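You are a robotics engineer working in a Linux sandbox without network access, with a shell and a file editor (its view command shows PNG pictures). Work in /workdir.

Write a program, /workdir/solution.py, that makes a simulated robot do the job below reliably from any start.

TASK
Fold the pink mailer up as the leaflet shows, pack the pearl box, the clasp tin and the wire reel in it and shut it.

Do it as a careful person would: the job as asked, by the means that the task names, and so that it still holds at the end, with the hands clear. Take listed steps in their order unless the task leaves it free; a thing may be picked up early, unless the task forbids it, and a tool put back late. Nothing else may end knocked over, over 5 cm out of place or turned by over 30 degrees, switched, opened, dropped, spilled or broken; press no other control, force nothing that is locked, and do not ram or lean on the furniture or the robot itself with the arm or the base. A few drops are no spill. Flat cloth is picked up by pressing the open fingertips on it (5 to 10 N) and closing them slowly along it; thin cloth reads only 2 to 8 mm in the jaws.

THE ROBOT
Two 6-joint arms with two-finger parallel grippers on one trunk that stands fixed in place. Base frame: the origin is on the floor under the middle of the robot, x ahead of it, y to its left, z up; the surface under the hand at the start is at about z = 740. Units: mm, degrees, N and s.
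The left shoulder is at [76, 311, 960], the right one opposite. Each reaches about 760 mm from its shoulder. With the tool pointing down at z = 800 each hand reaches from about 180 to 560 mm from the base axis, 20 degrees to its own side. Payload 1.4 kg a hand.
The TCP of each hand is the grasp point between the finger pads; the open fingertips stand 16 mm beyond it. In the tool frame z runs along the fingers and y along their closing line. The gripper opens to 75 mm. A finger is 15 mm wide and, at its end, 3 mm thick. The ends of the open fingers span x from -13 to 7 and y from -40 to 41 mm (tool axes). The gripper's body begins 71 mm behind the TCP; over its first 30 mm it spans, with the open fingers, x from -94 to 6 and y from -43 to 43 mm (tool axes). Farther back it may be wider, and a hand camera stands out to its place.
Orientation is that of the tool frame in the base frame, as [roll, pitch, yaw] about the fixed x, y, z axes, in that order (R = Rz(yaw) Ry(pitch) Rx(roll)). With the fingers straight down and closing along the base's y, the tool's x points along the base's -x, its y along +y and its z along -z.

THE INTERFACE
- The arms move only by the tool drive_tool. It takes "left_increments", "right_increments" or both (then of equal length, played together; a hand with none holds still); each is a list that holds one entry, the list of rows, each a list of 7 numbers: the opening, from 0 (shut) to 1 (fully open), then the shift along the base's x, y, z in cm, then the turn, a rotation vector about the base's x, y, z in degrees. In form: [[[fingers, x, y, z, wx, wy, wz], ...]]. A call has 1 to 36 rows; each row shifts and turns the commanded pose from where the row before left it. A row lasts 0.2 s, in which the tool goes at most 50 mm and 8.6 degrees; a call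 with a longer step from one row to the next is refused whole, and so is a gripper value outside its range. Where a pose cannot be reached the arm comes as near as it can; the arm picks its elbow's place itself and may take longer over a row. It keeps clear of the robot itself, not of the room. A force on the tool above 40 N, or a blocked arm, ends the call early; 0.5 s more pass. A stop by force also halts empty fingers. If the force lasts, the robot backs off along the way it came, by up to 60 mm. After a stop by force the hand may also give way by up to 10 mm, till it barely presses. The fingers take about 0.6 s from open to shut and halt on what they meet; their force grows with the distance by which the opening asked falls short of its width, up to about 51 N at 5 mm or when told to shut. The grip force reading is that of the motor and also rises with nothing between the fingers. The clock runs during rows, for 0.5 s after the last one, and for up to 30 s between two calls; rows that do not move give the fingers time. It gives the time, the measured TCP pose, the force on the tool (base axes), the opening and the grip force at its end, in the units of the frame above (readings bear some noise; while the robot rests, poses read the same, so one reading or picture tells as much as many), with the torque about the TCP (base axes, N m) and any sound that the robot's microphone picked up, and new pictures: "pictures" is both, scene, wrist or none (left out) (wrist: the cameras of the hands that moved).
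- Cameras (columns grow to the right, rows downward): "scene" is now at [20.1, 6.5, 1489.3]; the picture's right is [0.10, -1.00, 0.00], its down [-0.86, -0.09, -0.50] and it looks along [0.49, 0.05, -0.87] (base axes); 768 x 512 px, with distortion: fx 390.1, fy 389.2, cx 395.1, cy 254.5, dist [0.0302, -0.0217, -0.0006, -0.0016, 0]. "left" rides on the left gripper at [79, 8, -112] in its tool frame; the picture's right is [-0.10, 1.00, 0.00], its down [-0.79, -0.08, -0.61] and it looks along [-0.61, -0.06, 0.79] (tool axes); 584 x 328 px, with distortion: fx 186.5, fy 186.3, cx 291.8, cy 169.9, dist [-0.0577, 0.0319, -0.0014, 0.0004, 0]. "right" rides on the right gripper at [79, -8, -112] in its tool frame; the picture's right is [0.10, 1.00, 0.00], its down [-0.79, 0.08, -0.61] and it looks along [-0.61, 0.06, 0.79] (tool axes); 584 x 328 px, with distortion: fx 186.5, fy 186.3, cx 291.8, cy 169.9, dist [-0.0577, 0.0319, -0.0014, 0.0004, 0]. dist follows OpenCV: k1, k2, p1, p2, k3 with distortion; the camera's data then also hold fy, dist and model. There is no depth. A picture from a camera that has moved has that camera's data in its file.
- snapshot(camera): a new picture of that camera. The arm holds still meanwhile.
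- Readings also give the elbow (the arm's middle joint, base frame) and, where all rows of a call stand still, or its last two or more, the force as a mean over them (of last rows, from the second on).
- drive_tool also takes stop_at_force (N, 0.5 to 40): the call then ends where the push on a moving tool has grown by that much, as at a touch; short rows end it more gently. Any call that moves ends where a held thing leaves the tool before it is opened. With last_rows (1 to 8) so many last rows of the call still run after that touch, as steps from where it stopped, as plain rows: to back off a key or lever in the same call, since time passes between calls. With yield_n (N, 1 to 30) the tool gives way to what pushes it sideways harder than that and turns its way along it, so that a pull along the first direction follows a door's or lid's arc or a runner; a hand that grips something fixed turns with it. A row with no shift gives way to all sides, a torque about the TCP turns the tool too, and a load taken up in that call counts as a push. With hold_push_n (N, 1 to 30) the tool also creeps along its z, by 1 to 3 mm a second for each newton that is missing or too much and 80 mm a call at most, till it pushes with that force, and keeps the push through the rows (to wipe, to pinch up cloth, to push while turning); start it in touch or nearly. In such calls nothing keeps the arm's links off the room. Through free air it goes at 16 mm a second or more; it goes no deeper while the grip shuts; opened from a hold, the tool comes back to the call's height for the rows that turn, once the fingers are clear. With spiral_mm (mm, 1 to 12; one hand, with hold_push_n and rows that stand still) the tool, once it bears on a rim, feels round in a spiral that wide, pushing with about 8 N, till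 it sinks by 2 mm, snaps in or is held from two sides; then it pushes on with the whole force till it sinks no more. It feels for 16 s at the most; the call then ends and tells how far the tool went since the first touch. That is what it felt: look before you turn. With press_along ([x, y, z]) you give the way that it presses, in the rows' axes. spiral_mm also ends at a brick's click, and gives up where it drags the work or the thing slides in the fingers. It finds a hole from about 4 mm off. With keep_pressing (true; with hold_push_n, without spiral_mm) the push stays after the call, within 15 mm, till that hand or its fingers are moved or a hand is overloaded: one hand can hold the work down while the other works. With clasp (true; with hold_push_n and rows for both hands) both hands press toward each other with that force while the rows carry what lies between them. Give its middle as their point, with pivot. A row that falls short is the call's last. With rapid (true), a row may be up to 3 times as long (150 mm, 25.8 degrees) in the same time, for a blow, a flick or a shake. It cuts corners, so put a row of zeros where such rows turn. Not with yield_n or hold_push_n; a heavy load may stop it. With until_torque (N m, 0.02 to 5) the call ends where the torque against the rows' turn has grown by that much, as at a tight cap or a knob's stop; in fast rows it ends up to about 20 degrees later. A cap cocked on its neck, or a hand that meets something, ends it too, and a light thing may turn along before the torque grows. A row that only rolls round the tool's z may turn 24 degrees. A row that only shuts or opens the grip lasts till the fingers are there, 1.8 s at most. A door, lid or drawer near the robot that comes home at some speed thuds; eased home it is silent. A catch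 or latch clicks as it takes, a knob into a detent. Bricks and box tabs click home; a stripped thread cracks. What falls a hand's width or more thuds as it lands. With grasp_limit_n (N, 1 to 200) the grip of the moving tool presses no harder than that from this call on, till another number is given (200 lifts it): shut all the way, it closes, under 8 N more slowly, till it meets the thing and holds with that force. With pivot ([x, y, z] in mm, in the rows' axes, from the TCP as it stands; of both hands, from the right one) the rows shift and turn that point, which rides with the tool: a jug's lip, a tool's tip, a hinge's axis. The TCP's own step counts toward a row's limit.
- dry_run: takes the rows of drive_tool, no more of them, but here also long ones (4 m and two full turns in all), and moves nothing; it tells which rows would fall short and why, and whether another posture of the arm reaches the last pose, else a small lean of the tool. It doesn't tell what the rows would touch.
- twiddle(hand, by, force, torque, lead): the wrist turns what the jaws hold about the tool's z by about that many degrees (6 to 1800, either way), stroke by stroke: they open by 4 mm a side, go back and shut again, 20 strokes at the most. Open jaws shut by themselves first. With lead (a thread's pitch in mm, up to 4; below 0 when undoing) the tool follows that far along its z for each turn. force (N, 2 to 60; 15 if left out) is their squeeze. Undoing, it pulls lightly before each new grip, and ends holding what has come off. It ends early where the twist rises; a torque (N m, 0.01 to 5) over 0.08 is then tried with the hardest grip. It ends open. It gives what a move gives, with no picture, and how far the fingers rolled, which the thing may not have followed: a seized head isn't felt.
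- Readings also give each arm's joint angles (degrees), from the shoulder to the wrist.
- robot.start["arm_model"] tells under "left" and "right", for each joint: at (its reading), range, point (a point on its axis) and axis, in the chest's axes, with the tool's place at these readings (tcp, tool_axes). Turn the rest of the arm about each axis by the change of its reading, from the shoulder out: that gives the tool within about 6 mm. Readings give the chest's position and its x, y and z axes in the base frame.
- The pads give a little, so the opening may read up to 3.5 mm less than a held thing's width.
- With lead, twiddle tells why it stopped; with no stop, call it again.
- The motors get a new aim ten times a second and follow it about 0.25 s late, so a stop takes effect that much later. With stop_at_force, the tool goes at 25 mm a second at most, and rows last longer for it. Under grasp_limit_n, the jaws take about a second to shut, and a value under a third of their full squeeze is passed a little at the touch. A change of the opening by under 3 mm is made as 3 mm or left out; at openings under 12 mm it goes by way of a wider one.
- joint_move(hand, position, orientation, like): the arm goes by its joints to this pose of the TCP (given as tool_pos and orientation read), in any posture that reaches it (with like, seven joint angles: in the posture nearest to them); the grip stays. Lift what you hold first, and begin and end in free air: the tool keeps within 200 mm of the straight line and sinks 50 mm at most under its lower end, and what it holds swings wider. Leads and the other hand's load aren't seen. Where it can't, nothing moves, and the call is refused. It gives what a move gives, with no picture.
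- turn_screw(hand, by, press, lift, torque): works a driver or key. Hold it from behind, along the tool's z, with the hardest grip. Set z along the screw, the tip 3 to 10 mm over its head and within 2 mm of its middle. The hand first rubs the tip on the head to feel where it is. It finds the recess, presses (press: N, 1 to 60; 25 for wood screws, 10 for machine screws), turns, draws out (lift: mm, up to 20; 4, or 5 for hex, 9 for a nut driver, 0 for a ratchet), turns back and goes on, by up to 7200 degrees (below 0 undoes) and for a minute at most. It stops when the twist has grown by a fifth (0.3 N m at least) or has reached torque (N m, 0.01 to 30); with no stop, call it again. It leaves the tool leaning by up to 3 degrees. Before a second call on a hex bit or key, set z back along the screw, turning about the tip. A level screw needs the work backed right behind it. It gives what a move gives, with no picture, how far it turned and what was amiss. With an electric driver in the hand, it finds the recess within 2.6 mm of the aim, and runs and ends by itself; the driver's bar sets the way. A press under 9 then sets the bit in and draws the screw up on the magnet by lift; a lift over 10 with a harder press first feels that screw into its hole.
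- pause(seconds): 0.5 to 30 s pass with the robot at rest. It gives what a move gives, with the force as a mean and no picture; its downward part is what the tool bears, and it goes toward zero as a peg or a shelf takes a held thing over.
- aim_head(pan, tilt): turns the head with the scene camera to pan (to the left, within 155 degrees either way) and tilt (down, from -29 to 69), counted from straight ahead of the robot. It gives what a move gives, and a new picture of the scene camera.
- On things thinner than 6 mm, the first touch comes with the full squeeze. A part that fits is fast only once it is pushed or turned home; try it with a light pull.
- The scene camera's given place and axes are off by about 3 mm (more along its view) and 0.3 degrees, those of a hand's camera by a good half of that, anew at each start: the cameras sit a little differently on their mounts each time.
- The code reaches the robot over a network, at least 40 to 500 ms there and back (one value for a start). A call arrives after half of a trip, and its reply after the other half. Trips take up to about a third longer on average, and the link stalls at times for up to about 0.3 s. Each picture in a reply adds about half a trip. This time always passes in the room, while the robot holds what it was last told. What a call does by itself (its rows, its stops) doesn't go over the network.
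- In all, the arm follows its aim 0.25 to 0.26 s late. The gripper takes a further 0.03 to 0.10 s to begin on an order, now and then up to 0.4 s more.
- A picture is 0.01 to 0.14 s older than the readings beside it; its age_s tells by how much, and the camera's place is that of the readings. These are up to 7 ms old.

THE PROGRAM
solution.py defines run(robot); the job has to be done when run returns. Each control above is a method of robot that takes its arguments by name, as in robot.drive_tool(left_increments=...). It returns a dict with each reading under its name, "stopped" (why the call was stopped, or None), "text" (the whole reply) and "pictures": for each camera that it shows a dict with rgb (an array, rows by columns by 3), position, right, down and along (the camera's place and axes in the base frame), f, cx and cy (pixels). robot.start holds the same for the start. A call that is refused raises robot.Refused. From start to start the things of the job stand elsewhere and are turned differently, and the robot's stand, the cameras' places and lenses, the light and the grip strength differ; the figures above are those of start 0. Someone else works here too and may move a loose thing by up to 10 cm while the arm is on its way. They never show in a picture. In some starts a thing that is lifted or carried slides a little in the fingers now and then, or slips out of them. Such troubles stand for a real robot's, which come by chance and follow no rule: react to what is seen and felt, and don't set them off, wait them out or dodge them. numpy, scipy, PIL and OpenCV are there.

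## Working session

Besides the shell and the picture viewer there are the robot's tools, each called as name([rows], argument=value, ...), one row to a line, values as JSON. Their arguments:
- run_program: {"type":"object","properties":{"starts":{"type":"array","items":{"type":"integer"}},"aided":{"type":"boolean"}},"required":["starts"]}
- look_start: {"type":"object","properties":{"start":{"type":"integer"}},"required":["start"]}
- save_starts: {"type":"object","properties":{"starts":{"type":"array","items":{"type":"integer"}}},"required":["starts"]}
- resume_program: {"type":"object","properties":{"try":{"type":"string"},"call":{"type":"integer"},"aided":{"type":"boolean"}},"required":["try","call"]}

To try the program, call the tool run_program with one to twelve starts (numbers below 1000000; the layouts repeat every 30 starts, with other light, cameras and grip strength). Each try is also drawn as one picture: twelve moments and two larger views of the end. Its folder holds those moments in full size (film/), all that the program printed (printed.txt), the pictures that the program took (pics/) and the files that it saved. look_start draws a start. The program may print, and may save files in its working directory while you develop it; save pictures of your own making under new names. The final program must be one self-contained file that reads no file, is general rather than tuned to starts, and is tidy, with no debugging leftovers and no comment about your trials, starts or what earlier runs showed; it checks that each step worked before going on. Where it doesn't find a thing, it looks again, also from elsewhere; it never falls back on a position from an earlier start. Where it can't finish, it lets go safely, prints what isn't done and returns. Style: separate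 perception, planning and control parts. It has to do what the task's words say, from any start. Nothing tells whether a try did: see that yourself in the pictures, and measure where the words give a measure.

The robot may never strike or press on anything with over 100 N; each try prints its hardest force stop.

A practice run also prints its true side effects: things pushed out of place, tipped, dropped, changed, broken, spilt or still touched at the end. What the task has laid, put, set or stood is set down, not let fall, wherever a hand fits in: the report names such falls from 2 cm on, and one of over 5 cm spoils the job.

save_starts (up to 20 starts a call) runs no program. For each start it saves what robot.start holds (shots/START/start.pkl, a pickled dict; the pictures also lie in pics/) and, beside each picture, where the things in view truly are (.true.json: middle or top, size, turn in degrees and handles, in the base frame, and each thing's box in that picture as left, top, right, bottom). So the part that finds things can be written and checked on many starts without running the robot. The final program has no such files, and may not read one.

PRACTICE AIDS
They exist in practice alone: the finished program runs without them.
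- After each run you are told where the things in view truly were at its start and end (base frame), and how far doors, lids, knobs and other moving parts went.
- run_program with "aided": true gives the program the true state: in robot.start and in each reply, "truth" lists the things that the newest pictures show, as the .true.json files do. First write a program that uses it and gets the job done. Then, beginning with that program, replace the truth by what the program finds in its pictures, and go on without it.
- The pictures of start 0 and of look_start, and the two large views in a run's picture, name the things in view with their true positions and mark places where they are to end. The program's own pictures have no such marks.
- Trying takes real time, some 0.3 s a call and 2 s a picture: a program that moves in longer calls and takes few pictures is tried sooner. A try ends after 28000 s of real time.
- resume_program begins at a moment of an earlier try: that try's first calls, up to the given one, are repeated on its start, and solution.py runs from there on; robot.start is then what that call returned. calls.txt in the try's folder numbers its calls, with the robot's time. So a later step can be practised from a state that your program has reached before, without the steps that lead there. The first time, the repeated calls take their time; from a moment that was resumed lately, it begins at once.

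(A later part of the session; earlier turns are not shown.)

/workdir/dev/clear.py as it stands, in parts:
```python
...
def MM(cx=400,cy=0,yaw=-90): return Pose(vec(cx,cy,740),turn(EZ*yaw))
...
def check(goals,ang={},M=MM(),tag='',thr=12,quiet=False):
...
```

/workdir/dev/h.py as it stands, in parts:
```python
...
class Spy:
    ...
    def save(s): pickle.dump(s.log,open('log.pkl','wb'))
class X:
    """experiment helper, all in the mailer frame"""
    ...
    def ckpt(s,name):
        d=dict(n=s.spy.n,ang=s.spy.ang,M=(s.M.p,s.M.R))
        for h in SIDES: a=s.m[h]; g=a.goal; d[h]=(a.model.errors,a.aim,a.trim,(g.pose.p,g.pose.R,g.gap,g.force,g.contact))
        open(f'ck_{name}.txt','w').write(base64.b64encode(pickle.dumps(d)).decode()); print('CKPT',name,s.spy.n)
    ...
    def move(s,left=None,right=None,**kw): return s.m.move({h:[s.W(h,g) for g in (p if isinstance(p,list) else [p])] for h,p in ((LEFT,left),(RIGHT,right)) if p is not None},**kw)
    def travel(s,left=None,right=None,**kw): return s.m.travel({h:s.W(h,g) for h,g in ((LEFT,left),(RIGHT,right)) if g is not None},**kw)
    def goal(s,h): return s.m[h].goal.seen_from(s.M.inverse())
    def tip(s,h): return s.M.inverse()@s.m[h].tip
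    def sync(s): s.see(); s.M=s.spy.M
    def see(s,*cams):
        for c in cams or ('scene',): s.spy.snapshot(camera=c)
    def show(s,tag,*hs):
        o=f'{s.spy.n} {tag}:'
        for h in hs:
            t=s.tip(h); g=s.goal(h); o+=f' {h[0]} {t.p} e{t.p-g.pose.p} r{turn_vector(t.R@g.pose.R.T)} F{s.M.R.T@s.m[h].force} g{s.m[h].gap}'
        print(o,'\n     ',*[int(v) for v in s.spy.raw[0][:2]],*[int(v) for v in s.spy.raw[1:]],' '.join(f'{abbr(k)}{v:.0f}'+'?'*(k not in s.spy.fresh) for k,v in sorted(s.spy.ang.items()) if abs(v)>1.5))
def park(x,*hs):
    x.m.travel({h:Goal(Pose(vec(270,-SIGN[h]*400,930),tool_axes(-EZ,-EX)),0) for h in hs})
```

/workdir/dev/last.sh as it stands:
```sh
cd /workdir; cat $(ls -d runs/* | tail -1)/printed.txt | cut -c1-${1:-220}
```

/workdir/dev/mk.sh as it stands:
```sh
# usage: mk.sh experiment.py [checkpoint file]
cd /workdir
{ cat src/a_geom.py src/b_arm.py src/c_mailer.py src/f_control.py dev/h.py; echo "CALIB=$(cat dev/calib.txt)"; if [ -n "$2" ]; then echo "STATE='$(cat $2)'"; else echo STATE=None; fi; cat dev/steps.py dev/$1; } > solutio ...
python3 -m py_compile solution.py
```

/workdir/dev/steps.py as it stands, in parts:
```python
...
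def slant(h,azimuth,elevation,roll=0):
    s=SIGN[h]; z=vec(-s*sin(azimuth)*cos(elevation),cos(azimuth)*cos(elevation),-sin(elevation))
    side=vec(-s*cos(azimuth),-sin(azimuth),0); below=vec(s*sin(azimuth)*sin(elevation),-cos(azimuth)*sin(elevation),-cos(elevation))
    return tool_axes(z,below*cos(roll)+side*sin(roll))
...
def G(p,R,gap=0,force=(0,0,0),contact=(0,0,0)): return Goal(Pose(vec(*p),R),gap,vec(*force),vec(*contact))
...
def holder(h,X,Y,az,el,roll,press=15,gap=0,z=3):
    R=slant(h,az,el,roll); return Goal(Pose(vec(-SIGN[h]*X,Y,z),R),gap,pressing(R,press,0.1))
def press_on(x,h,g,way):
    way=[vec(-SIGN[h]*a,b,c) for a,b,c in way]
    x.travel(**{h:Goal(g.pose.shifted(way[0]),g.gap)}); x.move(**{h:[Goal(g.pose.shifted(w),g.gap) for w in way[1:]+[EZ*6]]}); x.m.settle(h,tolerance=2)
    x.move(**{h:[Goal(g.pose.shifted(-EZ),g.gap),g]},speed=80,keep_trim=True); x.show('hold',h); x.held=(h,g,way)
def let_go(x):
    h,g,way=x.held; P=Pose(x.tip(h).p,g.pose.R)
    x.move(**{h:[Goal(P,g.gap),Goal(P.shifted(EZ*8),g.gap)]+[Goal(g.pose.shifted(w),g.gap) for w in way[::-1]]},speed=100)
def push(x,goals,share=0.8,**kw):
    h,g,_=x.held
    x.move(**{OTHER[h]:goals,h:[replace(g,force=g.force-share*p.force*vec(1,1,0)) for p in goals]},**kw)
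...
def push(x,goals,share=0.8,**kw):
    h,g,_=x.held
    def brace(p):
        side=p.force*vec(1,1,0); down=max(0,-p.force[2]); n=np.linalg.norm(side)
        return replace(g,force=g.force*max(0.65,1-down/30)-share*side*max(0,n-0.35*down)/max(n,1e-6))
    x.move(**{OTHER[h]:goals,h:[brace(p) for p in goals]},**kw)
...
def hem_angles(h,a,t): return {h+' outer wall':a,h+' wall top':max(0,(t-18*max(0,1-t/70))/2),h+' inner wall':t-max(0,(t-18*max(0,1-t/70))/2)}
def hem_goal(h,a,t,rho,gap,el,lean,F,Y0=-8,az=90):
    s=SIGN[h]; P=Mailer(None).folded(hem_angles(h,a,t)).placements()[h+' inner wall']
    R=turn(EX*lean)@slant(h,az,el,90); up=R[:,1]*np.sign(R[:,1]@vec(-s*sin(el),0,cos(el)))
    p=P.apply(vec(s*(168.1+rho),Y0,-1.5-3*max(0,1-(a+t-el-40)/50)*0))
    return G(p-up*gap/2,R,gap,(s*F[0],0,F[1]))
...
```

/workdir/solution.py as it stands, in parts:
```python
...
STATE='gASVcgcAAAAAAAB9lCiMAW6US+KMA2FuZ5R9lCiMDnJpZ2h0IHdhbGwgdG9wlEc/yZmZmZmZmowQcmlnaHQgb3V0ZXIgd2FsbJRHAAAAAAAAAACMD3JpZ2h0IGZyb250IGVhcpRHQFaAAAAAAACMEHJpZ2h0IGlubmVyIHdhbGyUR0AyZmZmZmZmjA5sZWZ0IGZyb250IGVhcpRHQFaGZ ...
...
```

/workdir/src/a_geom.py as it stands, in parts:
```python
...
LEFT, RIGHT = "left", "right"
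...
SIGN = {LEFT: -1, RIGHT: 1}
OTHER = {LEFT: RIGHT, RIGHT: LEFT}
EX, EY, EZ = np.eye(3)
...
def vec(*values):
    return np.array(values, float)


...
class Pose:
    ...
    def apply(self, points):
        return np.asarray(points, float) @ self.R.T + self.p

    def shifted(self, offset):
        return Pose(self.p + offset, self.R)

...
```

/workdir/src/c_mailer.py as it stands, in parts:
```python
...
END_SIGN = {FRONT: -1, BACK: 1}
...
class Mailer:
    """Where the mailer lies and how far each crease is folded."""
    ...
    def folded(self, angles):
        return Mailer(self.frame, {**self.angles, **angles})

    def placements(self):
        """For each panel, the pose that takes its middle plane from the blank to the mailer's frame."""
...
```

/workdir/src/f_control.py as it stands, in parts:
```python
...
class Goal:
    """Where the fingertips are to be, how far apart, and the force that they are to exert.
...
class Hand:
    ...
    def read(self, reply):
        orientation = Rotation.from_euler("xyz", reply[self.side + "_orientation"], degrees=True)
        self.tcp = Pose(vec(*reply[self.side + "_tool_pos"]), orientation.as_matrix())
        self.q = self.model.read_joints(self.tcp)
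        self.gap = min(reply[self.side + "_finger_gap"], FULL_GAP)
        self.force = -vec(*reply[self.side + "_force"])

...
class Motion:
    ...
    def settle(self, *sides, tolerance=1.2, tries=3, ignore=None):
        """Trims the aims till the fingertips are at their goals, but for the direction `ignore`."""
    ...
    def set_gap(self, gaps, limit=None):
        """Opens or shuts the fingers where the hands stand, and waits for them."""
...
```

resume_program(try="049_start8", call=226, aided=true)

```text
start 8: the program ran to its end; ended at 498 s after 46 calls; force stops 0; side effects: none; picture: runs/050_start8/film.png
truly, at the start (base frame, mm): pink mailer middle [394.0, -21.0, 741.0], turned -88.0 degrees; pearl box middle [666.0, 266.0, 748.0], turned 91.0 degrees; pink mailer inside top [398.0, -21.0, 743.0], turned -88.0 degrees; clasp tin middle [423.0, 296.0, 748.0], turned 148.0 degrees; wire reel middle [491.0, -398.0, 748.0], turned 29.0 degrees; pink mailer right wall top middle [400.0, -186.0, 741.0], turned to 0.0 degrees (shut 90.0, open 0.0); pink mailer right outer wall middle [399.0, -151.0, 741.0], turned to -0.0 degrees (shut 90.0, open 0.0); pink mailer right front ear middle [312.0, -144.0, 741.0], turned to -0.0 degrees (shut 90.0, open 0.0); pink mailer right inner wall middle [402.0, -220.0, 741.0], turned to 0.0 degrees (shut 90.0, open 0.0); pink mailer left front ear middle [303.0, 95.0, 741.0], turned to -0.0 degrees (shut 90.0, open 0.0); pink mailer left outer wall middle [389.0, 109.0, 741.0], turned to -0.0 degrees (shut 90.0, open 0.0); pink mailer left wall top middle [387.0, 144.0, 741.0], turned to 0.0 degrees (shut 90.0, open 0.0); pink mailer right back ear middle [485.0, -138.0, 741.0], turned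 to 0.0 degrees (shut 90.0, open 0.0); pink mailer left inner wall middle [386.0, 178.0, 741.0], turned to 0.0 degrees (shut 90.0, open 0.0); pink mailer front wall middle [306.0, -25.0, 741.0], turned to 0.0 degrees (shut 90.0, open 0.0); pink mailer left back ear middle [476.0, 102.0, 741.0], turned to 0.0 degrees (shut 90.0, open 0.0)
truly, at the end (base frame, mm): pink mailer middle [438.0, -5.0, 741.0], turned -87.0 degrees; pearl box middle [666.0, 266.0, 748.0], turned 91.0 degrees; pink mailer inside top [442.0, -5.0, 743.0], turned -87.0 degrees; clasp tin middle [423.0, 296.0, 748.0], turned 148.0 degrees; wire reel middle [491.0, -398.0, 748.0], turned 29.0 degrees; pink mailer left inner wall middle [426.0, 193.0, 750.0], turned to 16.4 degrees (shut 90.0, open 0.0); pink mailer right wall top middle [447.0, -147.0, 791.0], turned to 24.0 degrees (shut 90.0, open 0.0); pink mailer left wall top middle [428.0, 160.0, 742.0], turned to 0.2 degrees (shut 90.0, open 0.0); pink mailer right inner wall middle [445.0, -127.0, 817.0], turned to 60.9 degrees (shut 90.0, open 0.0); pink mailer right front ear middle [401.0, -103.0, 778.0], turned to 86.9 degrees (shut 90.0, open 0.0); pink mailer left front ear middle [390.0, 87.0, 778.0], turned to 90.0 degrees (shut 90.0, open 0.0); pink mailer left outer wall middle [430.0, 125.0, 742.0], turned to 0.0 degrees (shut 90.0, open 0.0); pink mailer right outer wall middle [445.0, -124.0, 765.0], turned to 47.0 degrees (shut 90.0, open 0.0); pink mailer left lid wing middle [529.0, 111.0, 853.0], turned to 0.1 degrees (shut 90.0, open 0.0); pink mailer left back ear middle [476.0, 93.0, 778.0], turned to 89.7 degrees (shut 90.0, open 0.0); pink mailer right lid wing middle [533.0, -108.0, 856.0], turned to 22.4 degrees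 (shut 90.0, open 0.0)
truly, parts that move: pink mailer right wall top turns from 90 (shut) to 0 (open) degrees: 0 at the start, 0 to 50.1 on the way, 24 at the end; pink mailer right outer wall turns from 90 (shut) to 0 (open) degrees: -0 at the start, -0 to 96.9 on the way, 47 at the end; pink mailer right front ear turns from 90 (shut) to 0 (open) degrees: -0 at the start, -14.2 to 168.8 on the way, 86.9 at the end; pink mailer right inner wall turns from 90 (shut) to 0 (open) degrees: 0 at the start, 0 to 114.7 on the way, 60.9 at the end; pink mailer left front ear turns from 90 (shut) to 0 (open) degrees: -0 at the start, -14.2 to 168.1 on the way, 90 at the end; pink mailer left outer wall turns from 90 (shut) to 0 (open) degrees: -0 at the start, -0 to -0 on the way, 0 at the end; pink mailer left wall top turns from 90 (shut) to 0 (open) degrees: 0 at the start, 0 to 0.2 on the way, 0.2 at the end; pink mailer right back ear turns from 90 (shut) to 0 (open) degrees: 0 at the start, -7.9 to 153.3 on the way, 80.9 at the end
g0.0 
      438 -5 -86 0 BW72 FW78 LBE90 LFE90 LIW16? RBE90 RFE90 RIW30 RLW22? ROW27 RWT7
244 (52, 52): r [131.6  -5.8  93.5] e[ 0.7  2.2 -1.6] r[ 0.   0.5 -0.4] F[-1.1 -0.9  0.3] g0.0 
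      438 -5 -86 0 BW72 FW78 LBE90 LFE90 LIW16? RBE90 RFE90 RIW31 RLW22 ROW58 RWT8
246 (56, 55): r [126.8  -5.6  83.9] e[-0.8  2.2  0.8] r[0.3 0.5 0. ] F[-1.3  0.3 -1.1] g25.1 
      438 -5 -86 0 BW72 FW78 LBE90 LFE90 LIW16? RBE90 RFE90 RIW31 RLW22 ROW64 RWT8
248 (60, 57): r [123.   -4.1  70.2] e[-1.4  2.4 -0.2] r[ 0.5  0.8 -0. ] F[-1.4 -2.5  0.9] g49.9 
      438 -5 -86 0 BW72 FW78 LBE90 LFE90 LIW16? RBE90 RFE90 RIW30 RLW22 ROW70 RWT7
250 (72, 62): r [103.1  -4.   70.5] e[-2.6  1.1  2.8] r[0.2 1.  0.3] F[-1.1 -1.8  1.3] g50.2 
      438 -5 -86 0 BW72 FW78 LBE90 LFE90 LIW16? RBE90 RFE90 RIW29 RLW22 ROW84 RWT7
252 (88, 70): r [85.6 -1.6 67.3] e[1.5 1.1 1.6] r[-0.3  1.   0.2] F[-2.5 -0.3 -1.1] g49.9 
      438 -5 -86 0 BW72 FW78 LBE90 LFE90 LIW16? RBE107 RFE121 RIW40 RLW22 ROW95 RWT15
254 (90, 100): r [70.1 -0.7 58.1] e[-7.5  2.7  3.2] r[0.4 2.1 1.2] F[-2.5 -0.4 -0.7] g49.9 
      438 -5 -86 0 BW71 FW76 LBE90 LFE90 LIW16? RBE114 RFE125 RIW39 RLW22 ROW96 RWT50
256 (90, 130): r [70.7  1.7 54. ] e[-9.5  8.5 13.3] r[1.8 3.  0.6] F[-4.1  5.  -8.3] g40.3 
      438 -5 -86 0 BW71 FW74 LBE90 LFE90 LIW16? RBE115 RFE120 RIW71 RLW22 ROW97 RWT37
258 (90, 150): r [72.   2.  53.4] e[-13.2   9.8  19.7] r[2.4 3.6 1.6] F[ -7.2   5.4 -10.3] g36.3 
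      438 -5 -86 0 BW71 FW74 LBE90 LFE90 LIW16? RBE114 RFE116 RIW88 RLW22 ROW97 RWT25
260 (90, 168): r [73.5  2.5 53. ] e[-17.4  10.5  22.7] r[2.3 4.2 2.3] F[ -2.7   3.9 -10.4] g35.2 
      438 -5 -86 0 BW71 FW73 LBE90 LFE90 LIW16? RBE112 RFE113 RIW94 RLW22 ROW97 RWT21
262 (90, 180): r [77.1  3.9 53.4] e[-17.7  11.9  23.9] r[2.7 4.1 1.7] F[  1.8   1.7 -10.8] g33.9 
      438 -5 -86 0 BW71 FW72 LBE90 LFE90 LIW16? RBE110 RFE111 RIW100 RLW22 ROW96 RWT17
264 pinch: r [82.6  4.4 53.2] e[-12.2  12.4  23.7] r[3.  3.  1.2] F[-0.2  1.9 -9.6] g28.6 
      438 -5 -86 0 BW70 FW71 LBE90 LFE90 LIW16? RBE93 RFE93 RIW115 RLW22 ROW91 RWT18
   ! 265 right hand out of reach, approached as far as the arm can: row 1 (row 1: the arm can't take that pose from this posture; short by 0.0 mm and 4.0 degrees)
266 open: r [85.2  4.5 52.8] e[0. 0. 0.] r[0. 0. 0.] F[ 0.4  0.3 -1.5] g30.1 
      438 -5 -86 0 BW70 FW71 LBE90 LFE90 LIW16? RBE89 RFE89 RIW102 RLW22 ROW89 RWT29
272 end: 
      438 -5 -87 0 BW70 FW71 LBE90 LFE90 LIW16 RBE81? RFE87 RIW61 RLW22 ROW47 RWT24
CKPT side1 272
```

```bash
cd /workdir && cat > dev/e26.py <<'EOF'
def run(robot):
    x=X(robot,8,STATE); h=RIGHT
    try:
        x.sync(); x.show('go')
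        press_on(x,LEFT,holder(LEFT,-58,-9,14,62,12),[(-10,-30,110),(0,-5,50)])
        R=slant(h,92,45,0)
        def at(a,side=1): return G(Mailer(None).folded({'front wall':a}).placements()['front wall'].apply(vec(84,-56.5-54,5*side)),R)
        x.travel(right=Goal(at(110).pose.shifted(vec(40,0,60)))); x.move(right=at(110)); x.m.settle(h)
        def fw(t): x.see(); print(t,x.tip(h).p,round(x.spy.ang['front wall'],1),'front wall' in x.spy.fresh,x.M.R.T@x.m[h].force)
        for a in (85,81,77,70):
            x.move(right=at(a),speed=20); x.m.settle(h,tolerance=0.7); fw(f'push {a}'); x.spy.pause(seconds=3); fw('  3s')
            x.move(right=at(105),speed=30); fw('  off')
        x.spy.pause(seconds=20); fw('20 s')
        R=slant(h,60,45,0)
        x.move(right=[Goal(at(105).pose.shifted(EZ*40)),Goal(at(50,-1).pose.shifted(EZ*50)),at(50,-1)])
        for a,t in ((94,2),(94,25),(110,2),(110,20),(125,2),(125,20)):
            g=at(a,-1); g.force=vec(0,(a-72)*0.09,0); x.move(right=g,speed=30); x.m.settle(h); x.spy.pause(seconds=t); fw(f'in {a} {t}s')
            x.move(right=at(60,-1),speed=40); fw('  off')
    finally: x.spy.save()
EOF
sh dev/mk.sh e26.py runs/048_start8/ck_walls.txt
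```

```text
(no output)
```

resume_program(try="048_start8", call=152, aided=true)

```text
start 8: the program ran to its end; ended at 511 s after 94 calls; force stops 0; side effects: mailer is still touched; picture: runs/051_start8/film.png
truly, at the start (base frame, mm): pink mailer middle [394.0, -21.0, 741.0], turned -88.0 degrees; pearl box middle [666.0, 266.0, 748.0], turned 91.0 degrees; pink mailer inside top [398.0, -21.0, 743.0], turned -88.0 degrees; clasp tin middle [423.0, 296.0, 748.0], turned 148.0 degrees; wire reel middle [491.0, -398.0, 748.0], turned 29.0 degrees; pink mailer right wall top middle [400.0, -186.0, 741.0], turned to 0.0 degrees (shut 90.0, open 0.0); pink mailer right outer wall middle [399.0, -151.0, 741.0], turned to -0.0 degrees (shut 90.0, open 0.0); pink mailer right front ear middle [312.0, -144.0, 741.0], turned to -0.0 degrees (shut 90.0, open 0.0); pink mailer right inner wall middle [402.0, -220.0, 741.0], turned to 0.0 degrees (shut 90.0, open 0.0); pink mailer left front ear middle [303.0, 95.0, 741.0], turned to -0.0 degrees (shut 90.0, open 0.0); pink mailer left outer wall middle [389.0, 109.0, 741.0], turned to -0.0 degrees (shut 90.0, open 0.0); pink mailer left wall top middle [387.0, 144.0, 741.0], turned to 0.0 degrees (shut 90.0, open 0.0); pink mailer right back ear middle [485.0, -138.0, 741.0], turned to 0.0 degrees (shut 90.0, open 0.0); pink mailer left inner wall middle [386.0, 178.0, 741.0], turned to 0.0 degrees (shut 90.0, open 0.0); pink mailer front wall middle [306.0, -25.0, 741.0], turned to 0.0 degrees (shut 90.0, open 0.0); pink mailer left back ear middle [476.0, 102.0, 741.0], turned to 0.0 degrees (shut 90.0, open 0.0)
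truly, at the end (base frame, mm): pink mailer middle [458.0, 8.0, 741.0], turned -73.0 degrees; pearl box middle [666.0, 266.0, 748.0], turned 91.0 degrees; pink mailer inside top [462.0, 9.0, 743.0], turned -73.0 degrees; clasp tin middle [423.0, 296.0, 748.0], turned 148.0 degrees; wire reel middle [491.0, -398.0, 748.0], turned 29.0 degrees; pink mailer left outer wall middle [421.0, 132.0, 741.0], turned to 0.0 degrees (shut 90.0, open 0.0); pink mailer left front ear middle [355.0, 102.0, 768.0], turned to -10.6 degrees (shut 90.0, open 0.0); pink mailer front wall middle [393.0, -12.0, 771.0], turned to 69.8 degrees (shut 90.0, open 0.0); pink mailer right front ear middle [424.0, -127.0, 768.0], turned to -10.6 degrees (shut 90.0, open 0.0); pink mailer back wall middle [516.0, 25.0, 773.0], turned to 81.5 degrees (shut 90.0, open 0.0); pink mailer left back ear middle [485.0, 141.0, 771.0], turned to -7.7 degrees (shut 90.0, open 0.0); pink mailer left wall top middle [411.0, 166.0, 742.0], turned to 0.2 degrees (shut 90.0, open 0.0); pink mailer left inner wall middle [401.0, 197.0, 750.0], turned to 16.4 degrees (shut 90.0, open 0.0); pink mailer left lid wing middle [497.0, 135.0, 858.0], turned to 0.0 degrees (shut 90.0, open 0.0); pink mailer lid middle [529.0, 29.0, 858.0], turned to -0.3 degrees (shut 90.0, open 0.0); pink mailer right outer wall middle [495.0, -117.0, 742.0], turned to 0.1 degrees (shut 90.0, open 0.0)
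truly, parts that move: pink mailer right wall top turns from 90 (shut) to 0 (open) degrees: 0 at the start, 0 to 0.2 on the way, 0.1 at the end; pink mailer right outer wall turns from 90 (shut) to 0 (open) degrees: -0 at the start, -0 to 0.1 on the way, 0.1 at the end; pink mailer right front ear turns from 90 (shut) to 0 (open) degrees: -0 at the start, -14.2 to -0 on the way, -10.6 at the end; pink mailer right inner wall turns from 90 (shut) to 0 (open) degrees: 0 at the start, 0 to 18.5 on the way, 18.4 at the end; pink mailer left front ear turns from 90 (shut) to 0 (open) degrees: -0 at the start, -14.2 to -0 on the way, -10.6 at the end; pink mailer left outer wall turns from 90 (shut) to 0 (open) degrees: -0 at the start, -0 to -0 on the way, 0 at the end; pink mailer left wall top turns from 90 (shut) to 0 (open) degrees: 0 at the start, 0 to 0.2 on the way, 0.2 at the end; pink mailer right back ear turns from 90 (shut) to 0 (open) degrees: 0 at the start, -7.9 to 0 on the way, -7.8 at the end
153 go: 
      437 -4 -86 0 BW83 FW88 LBE-8 LFE-14 LIW16 RBE-8? RFE-14 RIW18 RLW23
157 hold: l [-57.9  -8.6   5.2] e[0.1 0.4 2.2] r[-0.  -0.2 -0.1] F[  0.9   3.8 -18.6] g0.0 
      437 -4 -86 0 BW83 FW88 LBE-8 LFE-14 LIW16 RBE-8? RFE-14 RIW18? RLW23?
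push 85 [ 83.8 -56.7  55.3] 83.9 True [ 0.1 -0.9  0. ]
  3s [ 83.8 -56.7  55.3] 83.9 True [ 0.1 -0.9  0. ]
  off [ 83.6 -40.2  53.1] 83.9 True [ 0.7  4.  -1. ]
push 81 [ 83.9 -58.   55.9] 81.1 True [ 0.1 -2.3  0.8]
  3s [ 83.9 -58.   55.9] 81.1 True [ 0.1 -2.3  0.8]
  off [ 83.1 -39.4  53.1] 81.1 True [0.  3.1 0.3]
push 77 [ 84.1 -64.1  55.9] 77.7 True [ 0.1  0.6 -1.4]
  3s [ 84.1 -64.1  55.9] 77.7 True [ 0.1  0.6 -1.4]
  off [ 85.6 -40.2  51.8] 77.7 True [-0.8  2.5 -0.4]
push 70 [ 84.  -70.4  53.7] 70.5 True [-0.2 -2.3  0.3]
  3s [ 84.  -70.4  53.7] 70.5 True [-0.2 -2.3  0.3]
  off [ 83.7 -41.2  53.6] 70.4 True [-0.3  2.8 -0.7]
20 s [ 83.7 -41.2  53.6] 70.5 True [-0.3  2.8 -0.7]
in 94 2s [ 85.1 -57.6  54.5] 94.2 True [-0.7  2.3 -0.6]
  off [ 84.2 -90.9  47.3] 87.6 True [-0.7 -2.   1. ]
in 94 25s [ 84.7 -55.7  56.4] 96.0 True [-0.5  0.9  0.3]
  off [ 83.8 -90.4  45.6] 87.6 True [ 0.7 -2.5  1.1]
in 110 2s [ 84.  -42.6  52.8] 96.6 True [ 0.3  4.4 -1.5]
  off [ 84.3 -90.5  48.2] 87.6 True [-0.2 -1.7  0. ]
in 110 20s [ 85.7 -40.6  47.8] 96.3 True [ 0.5 -1.1  0.7]
  off [ 84.5 -89.8  45.7] 87.6 True [ 0.7 -1.   0.6]
in 125 2s [ 78.1 -15.9  64.2] 94.8 True [ -3.3   5.9 -16.8]
  off [ 83.2 -90.8  47.7] 87.6 True [-0.5 -2.4  1.3]
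in 125 20s [ 83.5 -24.2  52.6] 67.3 True [-1.   0.7 -5.6]
  off [ 84.4 -89.2  48.1] 69.8 True [ 0.2 -0.4  1. ]
```

```bash
cd /workdir && cat >> dev/steps.py <<'EOF'
HEM=[(8,24,45,0,30,0,(0,0.4)),(30,37,45,0,28,0,(-0.5,0.2)),(50,44,45,0,24,4,(-0.8,0)),(55,48,45,30,22,6,(-0.8,0)),(60,54,45,60,20,8,(-1,-0.3)),(70,75,45,60,32,18,(-1.2,-1)),
     (78,100,45,54,60,30,(-1.2,-1.5)),(85,125,43,44,81,30,(-1.5,-1.7)),(89,150,40,29,89,30,(-2,-1.5)),(90,168,36,17,90,30,(-1.5,-0.8)),(90,180,35,10,90,30,(0,0))]
def nudge_goal(h,end,a):
    P=Mailer(None).folded({end+' wall':a}).placements()[end+' wall']
    R=slant(h,*{'back':(96,30,62),'front':(50,48,-10)}[end])
    return Goal(Pose(P.apply(vec(SIGN[h]*78,END_SIGN[end]*(56.5+38),-5)),R),0,P.R[:,2]*(0.9 if a>85 else 0))
def nudge(x,h):
    s=SIGN[h]
    for end in ('back','front'):
        g=nudge_goal(h,end,50); out=Goal(g.pose.shifted(vec(s*75,0,35) if end=='back' else vec(s*20,-10,60)))
        x.travel(**{h:out}); x.move(**{h:g}); x.m.settle(h,tolerance=2)
        push(x,[nudge_goal(h,end,a) for a in (70,93)],speed=40); x.m.settle(h); x.see(); x.show('nudge',h)
        push(x,[nudge_goal(h,end,65),out]+([Goal(out.pose.shifted(vec(s*30,-60,40)))] if end=='back' else []))
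def side(x,h,trace=True,fix=True):
    press_on(x,OTHER[h],holder(OTHER[h],-58,-9,14,62,12),[(-10,-30,110),(0,-5,50)]); s=SIGN[h]; R=slant(h,78,30,90)
    if fix: nudge(x,h)
    x.travel(**{h:G((s*255,-8,70),R)}); x.move(**{h:G((s*245,-8,8),R)}); x.m.settle(h)
    x.move(**{h:G((s*217,-8,8),R)},speed=40,keep_trim=True)
    for k,w in enumerate(HEM):
        push(x,[hem_goal(h,*w,az=np.interp(w[4],(30,70),(78,90)))],speed=50,grasp_limit_n=20)
        if trace and k>1 and k!=3: x.see(); x.show(str(w[:2]),h)
    x.m.set_gap({h:0},limit=20); x.see(); x.show('pinch',h)
    g=x.goal(h); x.m.set_gap({h:30})
    x.move(**{h:Goal(g.pose.shifted(-g.pose.R[:,2]*70),30)}); park(x,h); let_go(x)
EOF
cat > /tmp/k.py <<'EOF'
exec(open('/workdir/dev/clear.py').read())
M=MM(435)
base={'front wall':86,'back wall':86,'left inner wall':18,'right inner wall':18,'right lid wing':0,'right front ear':90,'right back ear':90,'left front ear':90,'left back ear':90}
H=holder(LEFT,-58,-9,14,62,12)
for end in ('back','front'):
    for a in (50,70,90): check({LEFT:H,RIGHT:nudge_goal(RIGHT,end,a)},{**base,end+' wall':max(a,65)},M,f'{end} {a}')
    g=nudge_goal(RIGHT,end,50); check({RIGHT:Goal(g.pose.shifted(vec(75,0,35) if end=='back' else vec(20,-10,60)))},{**base,end+' wall':65},M,'out')
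for w in HEM[2:8]:
    g=hem_goal(RIGHT,*w,az=np.interp(w[4],(30,70),(78,90))); check({LEFT:H,RIGHT:g},{**base,**hem_angles(RIGHT,*w[:2])},M,f'{w[:2]} {g.pose.p}')
EOF
python3 /tmp/k.py | cut -c1-250 | sed 's/l q\[[^]]*\] mg[0-9]* wind[0-9]*//'
cat > dev/e25.py <<'EOF'
def run(robot):
    x=X(robot,8,STATE)
    try:
        x.sync(); x.show('go')
        side(x,RIGHT); park(x,LEFT,RIGHT); x.sync(); x.show('end'); x.ckpt('side1')
        side(x,LEFT,trace=False,fix=False); park(x,LEFT,RIGHT); x.sync(); x.show('end'); x.ckpt('sides')
    finally: x.spy.save()
EOF
sh dev/mk.sh e25.py runs/049_start8/ck_ears.txt
```

```text
back 50   r q[  9.  75.  46.  54.  30. -22.] mg11 wind0 | r.body-right lid wing -22, r.finger-back wall 8, r.finger-right back ear 8, r.finger-right lid wing 9, l.body-left front ear 11
back 70   r q[  9.  71.  54.  50.  30. -22.] mg19 wind0 | r.body-right lid wing -25, r.finger-right back ear 1, r.finger-back wall 2, r.finger-right lid wing 4, l.body-left front ear 11, r.finger-lid 11
back 90   r q[  9.  66.  61.  46.  30. -21.] mg26 wind5 | r.body-right lid wing -5, r.finger-back wall 4, r.finger-right back ear 4, l.j5-tuck 10, l.body-left front ear 11
out  r q[  1.  78.  33.  78.  30. -39.] mg-2 wind0 | 
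front 50   r q[ 35.  19. 145. -26.  80. -21.] mg30 wind0 | r.finger-front wall 4, l.body-left front ear 6, r.finger-right front ear 10
front 70   r q[ 34.  19. 143. -22.  79. -22.] mg32 wind0 | r.finger-front wall -3, r.finger-right front ear 5, l.body-left front ear 5
front 90   r q[ 33.  19. 140. -20.  78. -23.] mg35 wind8 | r.finger-front wall 4, l.body-left front ear 12, l.body-front wall 12
out  r q[ 33.   2. 146.  -8.  79. -23.] mg29 wind0 | 
(50, 44) [140.  -8. 101.]   r q[ -2.  36. 117.   1.  26.  24.] mg24 wind2 | l.body-left front ear 11
(55, 48) [133.  -8.  90.]   r q[ -1.  39. 119.  -9.  24.  27.] mg22 wind2 | l.body-left front ear 11
(60, 54) [123.  -6.  76.]   r q[  0.  42. 121. -21.  23.  32.] mg21 wind2 | l.body-left front ear 11
(70, 75) [97. -3. 69.]   r q[  7.  36. 126. -25.  38.  30.] mg36 wind5 | l.body-left front ear 11
(78, 100) [85. -2. 59.]   r q[ 20.  26. 125. -10.  72.  21.] mg50 wind8 | r.finger-right outer wall 9, r.finger-right wall top 9, l.body-left front ear 11
(85, 125) [82. -6. 45.]   r q[ 31.  28. 117.   5.  97.  26.] mg58 wind8 | r.finger-right outer wall -7, r.finger-right wall top 6, l.body-left front ear 11, r.finger-right inner wall 12
```

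```bash
cd /workdir && cat >> dev/steps.py <<'EOF'
def nudge_goal(h,end,a,O=None):
    P=Mailer(None).folded({end+' wall':a}).placements()[end+' wall']
    R=slant(h,*(O or {'back':(88,32,-10),'front':(35,48,-10)}[end])); X,r={'back':(100,125),'front':(70,45)}[end]
    return Goal(Pose(P.apply(vec(SIGN[h]*X,END_SIGN[end]*(56.5+r),-5)),R),0,P.R[:,2]*(40/r if a>85 else 0))
def nudge(x,h):
    s=SIGN[h]
    for end in ('back','front'):
        g=nudge_goal(h,end,52); out=Goal(g.pose.shifted(vec(s*70,-15,25) if end=='back' else vec(s*20,-10,60)))
        x.travel(**{h:out}); x.move(**{h:g}); x.m.settle(h,tolerance=2)
        push(x,[nudge_goal(h,end,a) for a in (70,94)],speed=50); x.m.settle(h); x.see(); x.show('nudge',h)
        g=nudge_goal(h,end,80); push(x,[g,Goal(g.pose.shifted(vec(s*90,0,20) if end=='back' else vec(s*20,-10,60)))]+([Goal(g.pose.shifted(vec(s*120,-90,20)))] if end=='back' else []))
EOF
cat > /tmp/k.py <<'EOF'
exec(open('/workdir/dev/clear.py').read())
M=MM(440)
base={'front wall':86,'back wall':86,'left inner wall':18,'right inner wall':18,'right lid wing':0,'right front ear':90,'right back ear':90,'left front ear':90,'left back ear':90}
H=holder(LEFT,-58,-9,14,62,12)
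for end,O in (('back',(88,32,-10)),('back',(95,25,-30)),('back',(100,25,0)),('front',None)):
    for a in (52,70,90): check({LEFT:H,RIGHT:nudge_goal(RIGHT,end,a,O)},{**base,end+' wall':max(a,65)},M,f'{end} {a}')
    g=nudge_goal(RIGHT,end,52,O); check({RIGHT:Goal(g.pose.shifted(vec(70,-15,25) if end=='back' else vec(20,-10,60)))},{**base,end+' wall':65},M,'out')
EOF
python3 /tmp/k.py | cut -c1-250 | sed 's/l q\[[^]]*\] mg[0-9]* wind[0-9]*//'
```

```text
back 52   r q[  8.  58.  59.  48.  33. -82.] mg24 wind0 | r.finger-right lid wing 4, l.body-left front ear 11
back 70   r q[  9.  48.  73.  43.  34. -81.] mg32 wind0 | r.finger-right lid wing -3, l.body-left front ear 11
back 90   r q[  9.  37.  89.  36.  34. -79.] mg32 wind2 | r.finger-right lid wing -2, l.j5-tuck 10, l.body-left front ear 11
out  r q[  0.  55.  58.  64.  32. -96.] mg22 wind0 | 
back 52   r q[   6.   65.   50.   64.   25. -118.] mg-0 wind0 | r.finger-right lid wing -7, l.body-left front ear 11
back 70   r q[   6.   53.   67.   57.   25. -117.] mg1 wind0 | r.finger-right lid wing -6, l.body-left front ear 11
back 90   r q[   7.   42.   85.   49.   25. -116.] mg2 wind2 | r.finger-right lid wing -8, l.j5-tuck 10, l.body-left front ear 11
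out  r q[  -2.   65.   44.   86.   26. -137.] mg-19 wind0 | 
back 52   r q[  6.  83.  14.  92.  25. -99.] mg-21 wind0 | l.body-left front ear 11, r.finger-right lid wing 12
back 70   r q[  6.  71.  32.  85.  25. -98.] mg-3 wind0 | r.finger-right lid wing -6, l.body-left front ear 11
back 90   r q[  7.  54.  63.  69.  25. -97.] mg18 wind2 | r.finger-right lid wing 5, l.j5-tuck 10, l.body-left front ear 11
out  r q[  -1.   81.   14.  109.   27. -115.] mg-21 wind0 | 
front 52   r q[ 41.  19. 144. -24.  94.  -6.] mg31 wind0 | r.finger-front wall 5, l.body-left front ear 6
front 70   r q[ 39.  18. 141. -21.  93.  -7.] mg34 wind0 | r.finger-front wall 5, l.body-left front ear 5
front 90   r q[ 38.  19. 138. -19.  92.  -8.] mg37 wind7 | r.finger-front wall 8, l.body-left front ear 12, l.body-front wall 12
out  r q[ 39.   2. 144.  -8.  93.  -7.] mg31 wind0 | 
```

```bash
cd /workdir && sed -i "s/{'back':(88,32,-10),'front':(35,48,-10)}/{'back':(84,36,0),'front':(35,48,-10)}/; s/{'back':(100,125),'front':(70,45)}/{'back':(112,125),'front':(70,45)}/" dev/steps.py && sh dev/mk.sh e25.py runs/049_start8/ck_ears.txt
```

```text
(no output)
```

resume_program(try="049_start8", call=226, aided=true)

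```text
start 8: the program ran to its end; ended at 577 s after 82 calls; force stops 0; side effects: none; picture: runs/052_start8/film.png
truly, at the start (base frame, mm): pink mailer middle [394.0, -21.0, 741.0], turned -88.0 degrees; pearl box middle [666.0, 266.0, 748.0], turned 91.0 degrees; pink mailer inside top [398.0, -21.0, 743.0], turned -88.0 degrees; clasp tin middle [423.0, 296.0, 748.0], turned 148.0 degrees; wire reel middle [491.0, -398.0, 748.0], turned 29.0 degrees; pink mailer right wall top middle [400.0, -186.0, 741.0], turned to 0.0 degrees (shut 90.0, open 0.0); pink mailer right outer wall middle [399.0, -151.0, 741.0], turned to -0.0 degrees (shut 90.0, open 0.0); pink mailer right front ear middle [312.0, -144.0, 741.0], turned to -0.0 degrees (shut 90.0, open 0.0); pink mailer right inner wall middle [402.0, -220.0, 741.0], turned to 0.0 degrees (shut 90.0, open 0.0); pink mailer left front ear middle [303.0, 95.0, 741.0], turned to -0.0 degrees (shut 90.0, open 0.0); pink mailer left outer wall middle [389.0, 109.0, 741.0], turned to -0.0 degrees (shut 90.0, open 0.0); pink mailer left wall top middle [387.0, 144.0, 741.0], turned to 0.0 degrees (shut 90.0, open 0.0); pink mailer right back ear middle [485.0, -138.0, 741.0], turned to 0.0 degrees (shut 90.0, open 0.0); pink mailer left inner wall middle [386.0, 178.0, 741.0], turned to 0.0 degrees (shut 90.0, open 0.0); pink mailer front wall middle [306.0, -25.0, 741.0], turned to 0.0 degrees (shut 90.0, open 0.0); pink mailer left back ear middle [476.0, 102.0, 741.0], turned to 0.0 degrees (shut 90.0, open 0.0)
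truly, at the end (base frame, mm): pink mailer middle [431.0, -3.0, 741.0], turned -84.0 degrees; pearl box middle [666.0, 266.0, 748.0], turned 91.0 degrees; pink mailer inside top [435.0, -3.0, 743.0], turned -84.0 degrees; clasp tin middle [424.0, 265.0, 748.0], turned 147.0 degrees; wire reel middle [491.0, -398.0, 748.0], turned 29.0 degrees; pink mailer left wall top middle [417.0, 135.0, 794.0], turned to 26.0 degrees (shut 90.0, open 0.0); pink mailer right wall top middle [447.0, -150.0, 786.0], turned to 25.5 degrees (shut 90.0, open 0.0); pink mailer right inner wall middle [445.0, -132.0, 813.0], turned to 62.0 degrees (shut 90.0, open 0.0); pink mailer left inner wall middle [419.0, 113.0, 817.0], turned to 62.4 degrees (shut 90.0, open 0.0); pink mailer left outer wall middle [419.0, 114.0, 766.0], turned to 50.6 degrees (shut 90.0, open 0.0); pink mailer right front ear middle [409.0, -101.0, 773.0], turned to 89.9 degrees (shut 90.0, open 0.0); pink mailer right outer wall middle [444.0, -125.0, 762.0], turned to 40.7 degrees (shut 90.0, open 0.0); pink mailer left front ear middle [389.0, 88.0, 773.0], turned to 90.0 degrees (shut 90.0, open 0.0); pink mailer left lid wing middle [518.0, 117.0, 852.0], turned to 0.0 degrees (shut 90.0, open 0.0); pink mailer left back ear middle [465.0, 96.0, 779.0], turned to 88.3 degrees (shut 90.0, open 0.0); pink mailer right lid wing middle [523.0, -94.0, 859.0], turned to 56.4 degrees (shut 90.0, open 0.0)
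truly, parts that move: pink mailer right wall top turns from 90 (shut) to 0 (open) degrees: 0 at the start, 0 to 49 on the way, 25.5 at the end; pink mailer right outer wall turns from 90 (shut) to 0 (open) degrees: -0 at the start, -0 to 90.4 on the way, 40.7 at the end; pink mailer right front ear turns from 90 (shut) to 0 (open) degrees: -0 at the start, -0 to 90.9 on the way, 89.9 at the end; pink mailer right inner wall turns from 90 (shut) to 0 (open) degrees: 0 at the start, 0 to 109.2 on the way, 62 at the end; pink mailer left front ear turns from 90 (shut) to 0 (open) degrees: -0 at the start, -0 to 92 on the way, 90 at the end; pink mailer left outer wall turns from 90 (shut) to 0 (open) degrees: -0 at the start, -0 to 90.4 on the way, 50.6 at the end; pink mailer left wall top turns from 90 (shut) to 0 (open) degrees: 0 at the start, 0 to 49.2 on the way, 26 at the end; pink mailer right back ear turns from 90 (shut) to 0 (open) degrees: 0 at the start, 0 to 97.2 on the way, 84.4 at the end
 -61.4  44.2] e[ 1.4 -3.  -2.5] r[-0.8 -0.1  0. ] F[-1.5  2.7  0. ] g0.0 
      438 -5 -86 0 BW84 FW92 LBE90 LFE90 LIW16? RBE90 RFE90 RIW18? RLW23?
255 (50, 44): r [141.   -7.  101.3] e[1.4 1.  0.2] r[ 0.3 -0.5 -0.4] F[-1.3 -4.   2.6] g0.0 
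      438 -5 -86 0 BW84 FW88 LBE90 LFE90 LIW16? RBE90 RFE90 RIW32 RLW23 ROW52 RWT8
258 (60, 54): r [129.3  -3.   78.4] e[5.9 3.2 2. ] r[ 0.2 -0.2 -0.9] F[-4.8 -1.1 -1.3] g59.8 
      438 -5 -86 0 BW71 FW88 LBE90 LFE90 LIW16? RBE90 RFE90 RIW28 RLW63 ROW67 RWT6
260 (70, 75): r [104.9  -0.3  69.8] e[7.7 2.8 0.6] r[ 0.5 -0.1 -0.9] F[-3.3  0.9  1.8] g59.8 
      438 -5 -86 0 BW69 FW88 LBE90 LFE90 LIW16? RBE90 RFE90 RIW20 RLW109 ROW90 RWT4
262 (78, 100): r [85.1  2.  64. ] e[-0.4  4.3  4.6] r[ 1.   0.2 -0.2] F[-2.   0.6 -0.3] g53.9 
      438 -4 -86 0 BW68 FW88 LBE90 LFE90 LIW16? RBE96 RFE90 RIW39 RLW57 ROW90 RWT45
264 (85, 125): r [75.3  0.3 55.3] e[-6.3  6.5 10.5] r[1.6 1.6 0.4] F[-2.7  2.7 -2.4] g44.0 
      438 -4 -86 0 BW68 FW88 LBE90 LFE90 LIW16? RBE97 RFE90 RIW61 RLW57 ROW90 RWT49
266 (89, 150): r [79.2  2.1 49.7] e[-6.1 10.  17. ] r[2.6 1.1 0.2] F[-3.5  3.6 -8.5] g33.0 
      438 -4 -86 0 BW68 FW88 LBE90 LFE90 LIW16? RBE93 RFE91 RIW94 RLW57 ROW90 RWT37
268 (90, 168): r [81.9  2.4 49.4] e[-9.  10.4 19.1] r[2.7 1.3 0.3] F[-4.2  4.9 -6.9] g28.6 
      438 -4 -86 0 BW68 FW88 LBE90 LFE90 LIW16? RBE92 RFE91 RIW104 RLW57 ROW90 RWT30
270 (90, 180): r [85.4  3.7 50.2] e[-9.4 11.7 20.7] r[3.5 1.5 0.1] F[ 0.1  2.1 -7.1] g27.9 
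      438 -4 -86 0 BW68 FW88 LBE90 LFE90 LIW16? RBE90 RFE90 RIW108 RLW57 ROW90 RWT27
272 pinch: r [85.7  3.6 49.9] e[-9.1 11.6 20.4] r[3.4 1.5 0. ] F[-1.   2.7 -7.5] g27.5 
      438 -4 -86 0 BW68 FW88 LBE90 LFE90 LIW16? RBE90 RFE90 RIW109 RLW57 ROW90 RWT26
   ! 273 right hand out of reach, approached as far as the arm can: row 1 (row 1: the arm can't take that pose from this posture; short by 0.0 mm and 4.0 degrees)
279 end: 
      437 -5 -87 0 BW68 FW88 LBE90? LFE90 LIW16 RBE84 RFE90 RIW62 RLW56 ROW43 RWT26
CKPT side1 279
283 hold: r [ 55.8 -10.5   3.9] e[-2.2 -1.5  0.9] r[-0.3  1.   0.7] F[ -0.5   3.2 -16.8] g0.0 
      437 -5 -87 0 BW68 FW88 LBE90 LFE90 LIW16? RBE84 RFE90 RIW81 RLW56 ROW30 RWT31
302 pinch: l [-85.    2.9  48.5] e[ 9.8 10.9 19. ] r[ 2.6 -1.8  0.1] F[ 0.7  1.7 -9.6] g28.4 
      437 -6 -87 0 BW69 FW88 LBE90 LFE90 LIW109 LOW90 LWT27 RBE84 RFE90 RIW81 RLW56? ROW32 RWT31
308 end: 
      431 -3 -84 0 BW69 FW88 LBE88 LFE90 LIW62 LOW51 LWT26 RBE84? RFE90 RIW62 RLW56 ROW41 RWT26
CKPT sides 308
```

```bash
cd /workdir && sh dev/last.sh 130 | head -22
```

```text
227 go: 
      438 -5 -86 0 BW72 FW78 LBE90 LFE90 LIW16 RBE90? RFE90 RIW18 RLW22
230 hold: l [-55.7  -8.7   5.1] e[2.3 0.3 2.1] r[-0.1 -0.1  0.2] F[ -0.2  -0.3 -15.6] g0.0 
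      438 -5 -86 0 BW72 FW78 LBE90 LFE90 LIW16 RBE90 RFE90 RIW18? RLW22?
236 nudge: r [111.5  52.9 127.4] e[-0.5  0.1  0.8] r[0.2 0.1 0.1] F[-0.4 -0.7  0.3] g0.0 
      438 -5 -86 0 BW90 FW78 LBE90 LFE90 LIW16? RBE90 RFE90 RIW18? RLW23
244 nudge: r [ 71.4 -61.4  44.2] e[ 1.4 -3.  -2.5] r[-0.8 -0.1  0. ] F[-1.5  2.7  0. ] g0.0 
      438 -5 -86 0 BW84 FW92 LBE90 LFE90 LIW16? RBE90 RFE90 RIW18? RLW23?
255 (50, 44): r [141.   -7.  101.3] e[1.4 1.  0.2] r[ 0.3 -0.5 -0.4] F[-1.3 -4.   2.6] g0.0 
      438 -5 -86 0 BW84 FW88 LBE90 LFE90 LIW16? RBE90 RFE90 RIW32 RLW23 ROW52 RWT8
258 (60, 54): r [129.3  -3.   78.4] e[5.9 3.2 2. ] r[ 0.2 -0.2 -0.9] F[-4.8 -1.1 -1.3] g59.8 
      438 -5 -86 0 BW71 FW88 LBE90 LFE90 LIW16? RBE90 RFE90 RIW28 RLW63 ROW67 RWT6
260 (70, 75): r [104.9  -0.3  69.8] e[7.7 2.8 0.6] r[ 0.5 -0.1 -0.9] F[-3.3  0.9  1.8] g59.8 
      438 -5 -86 0 BW69 FW88 LBE90 LFE90 LIW16? RBE90 RFE90 RIW20 RLW109 ROW90 RWT4
262 (78, 100): r [85.1  2.  64. ] e[-0.4  4.3  4.6] r[ 1.   0.2 -0.2] F[-2.   0.6 -0.3] g53.9 
      438 -4 -86 0 BW68 FW88 LBE90 LFE90 LIW16? RBE96 RFE90 RIW39 RLW57 ROW90 RWT45
264 (85, 125): r [75.3  0.3 55.3] e[-6.3  6.5 10.5] r[1.6 1.6 0.4] F[-2.7  2.7 -2.4] g44.0 
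      438 -4 -86 0 BW68 FW88 LBE90 LFE90 LIW16? RBE97 RFE90 RIW61 RLW57 ROW90 RWT49
266 (89, 150): r [79.2  2.1 49.7] e[-6.1 10.  17. ] r[2.6 1.1 0.2] F[-3.5  3.6 -8.5] g33.0 
      438 -4 -86 0 BW68 FW88 LBE90 LFE90 LIW16? RBE93 RFE91 RIW94 RLW57 ROW90 RWT37
268 (90, 168): r [81.9  2.4 49.4] e[-9.  10.4 19.1] r[2.7 1.3 0.3] F[-4.2  4.9 -6.9] g28.6 
      438 -4 -86 0 BW68 FW88 LBE90 LFE90 LIW16? RBE92 RFE91 RIW104 RLW57 ROW90 RWT30
```

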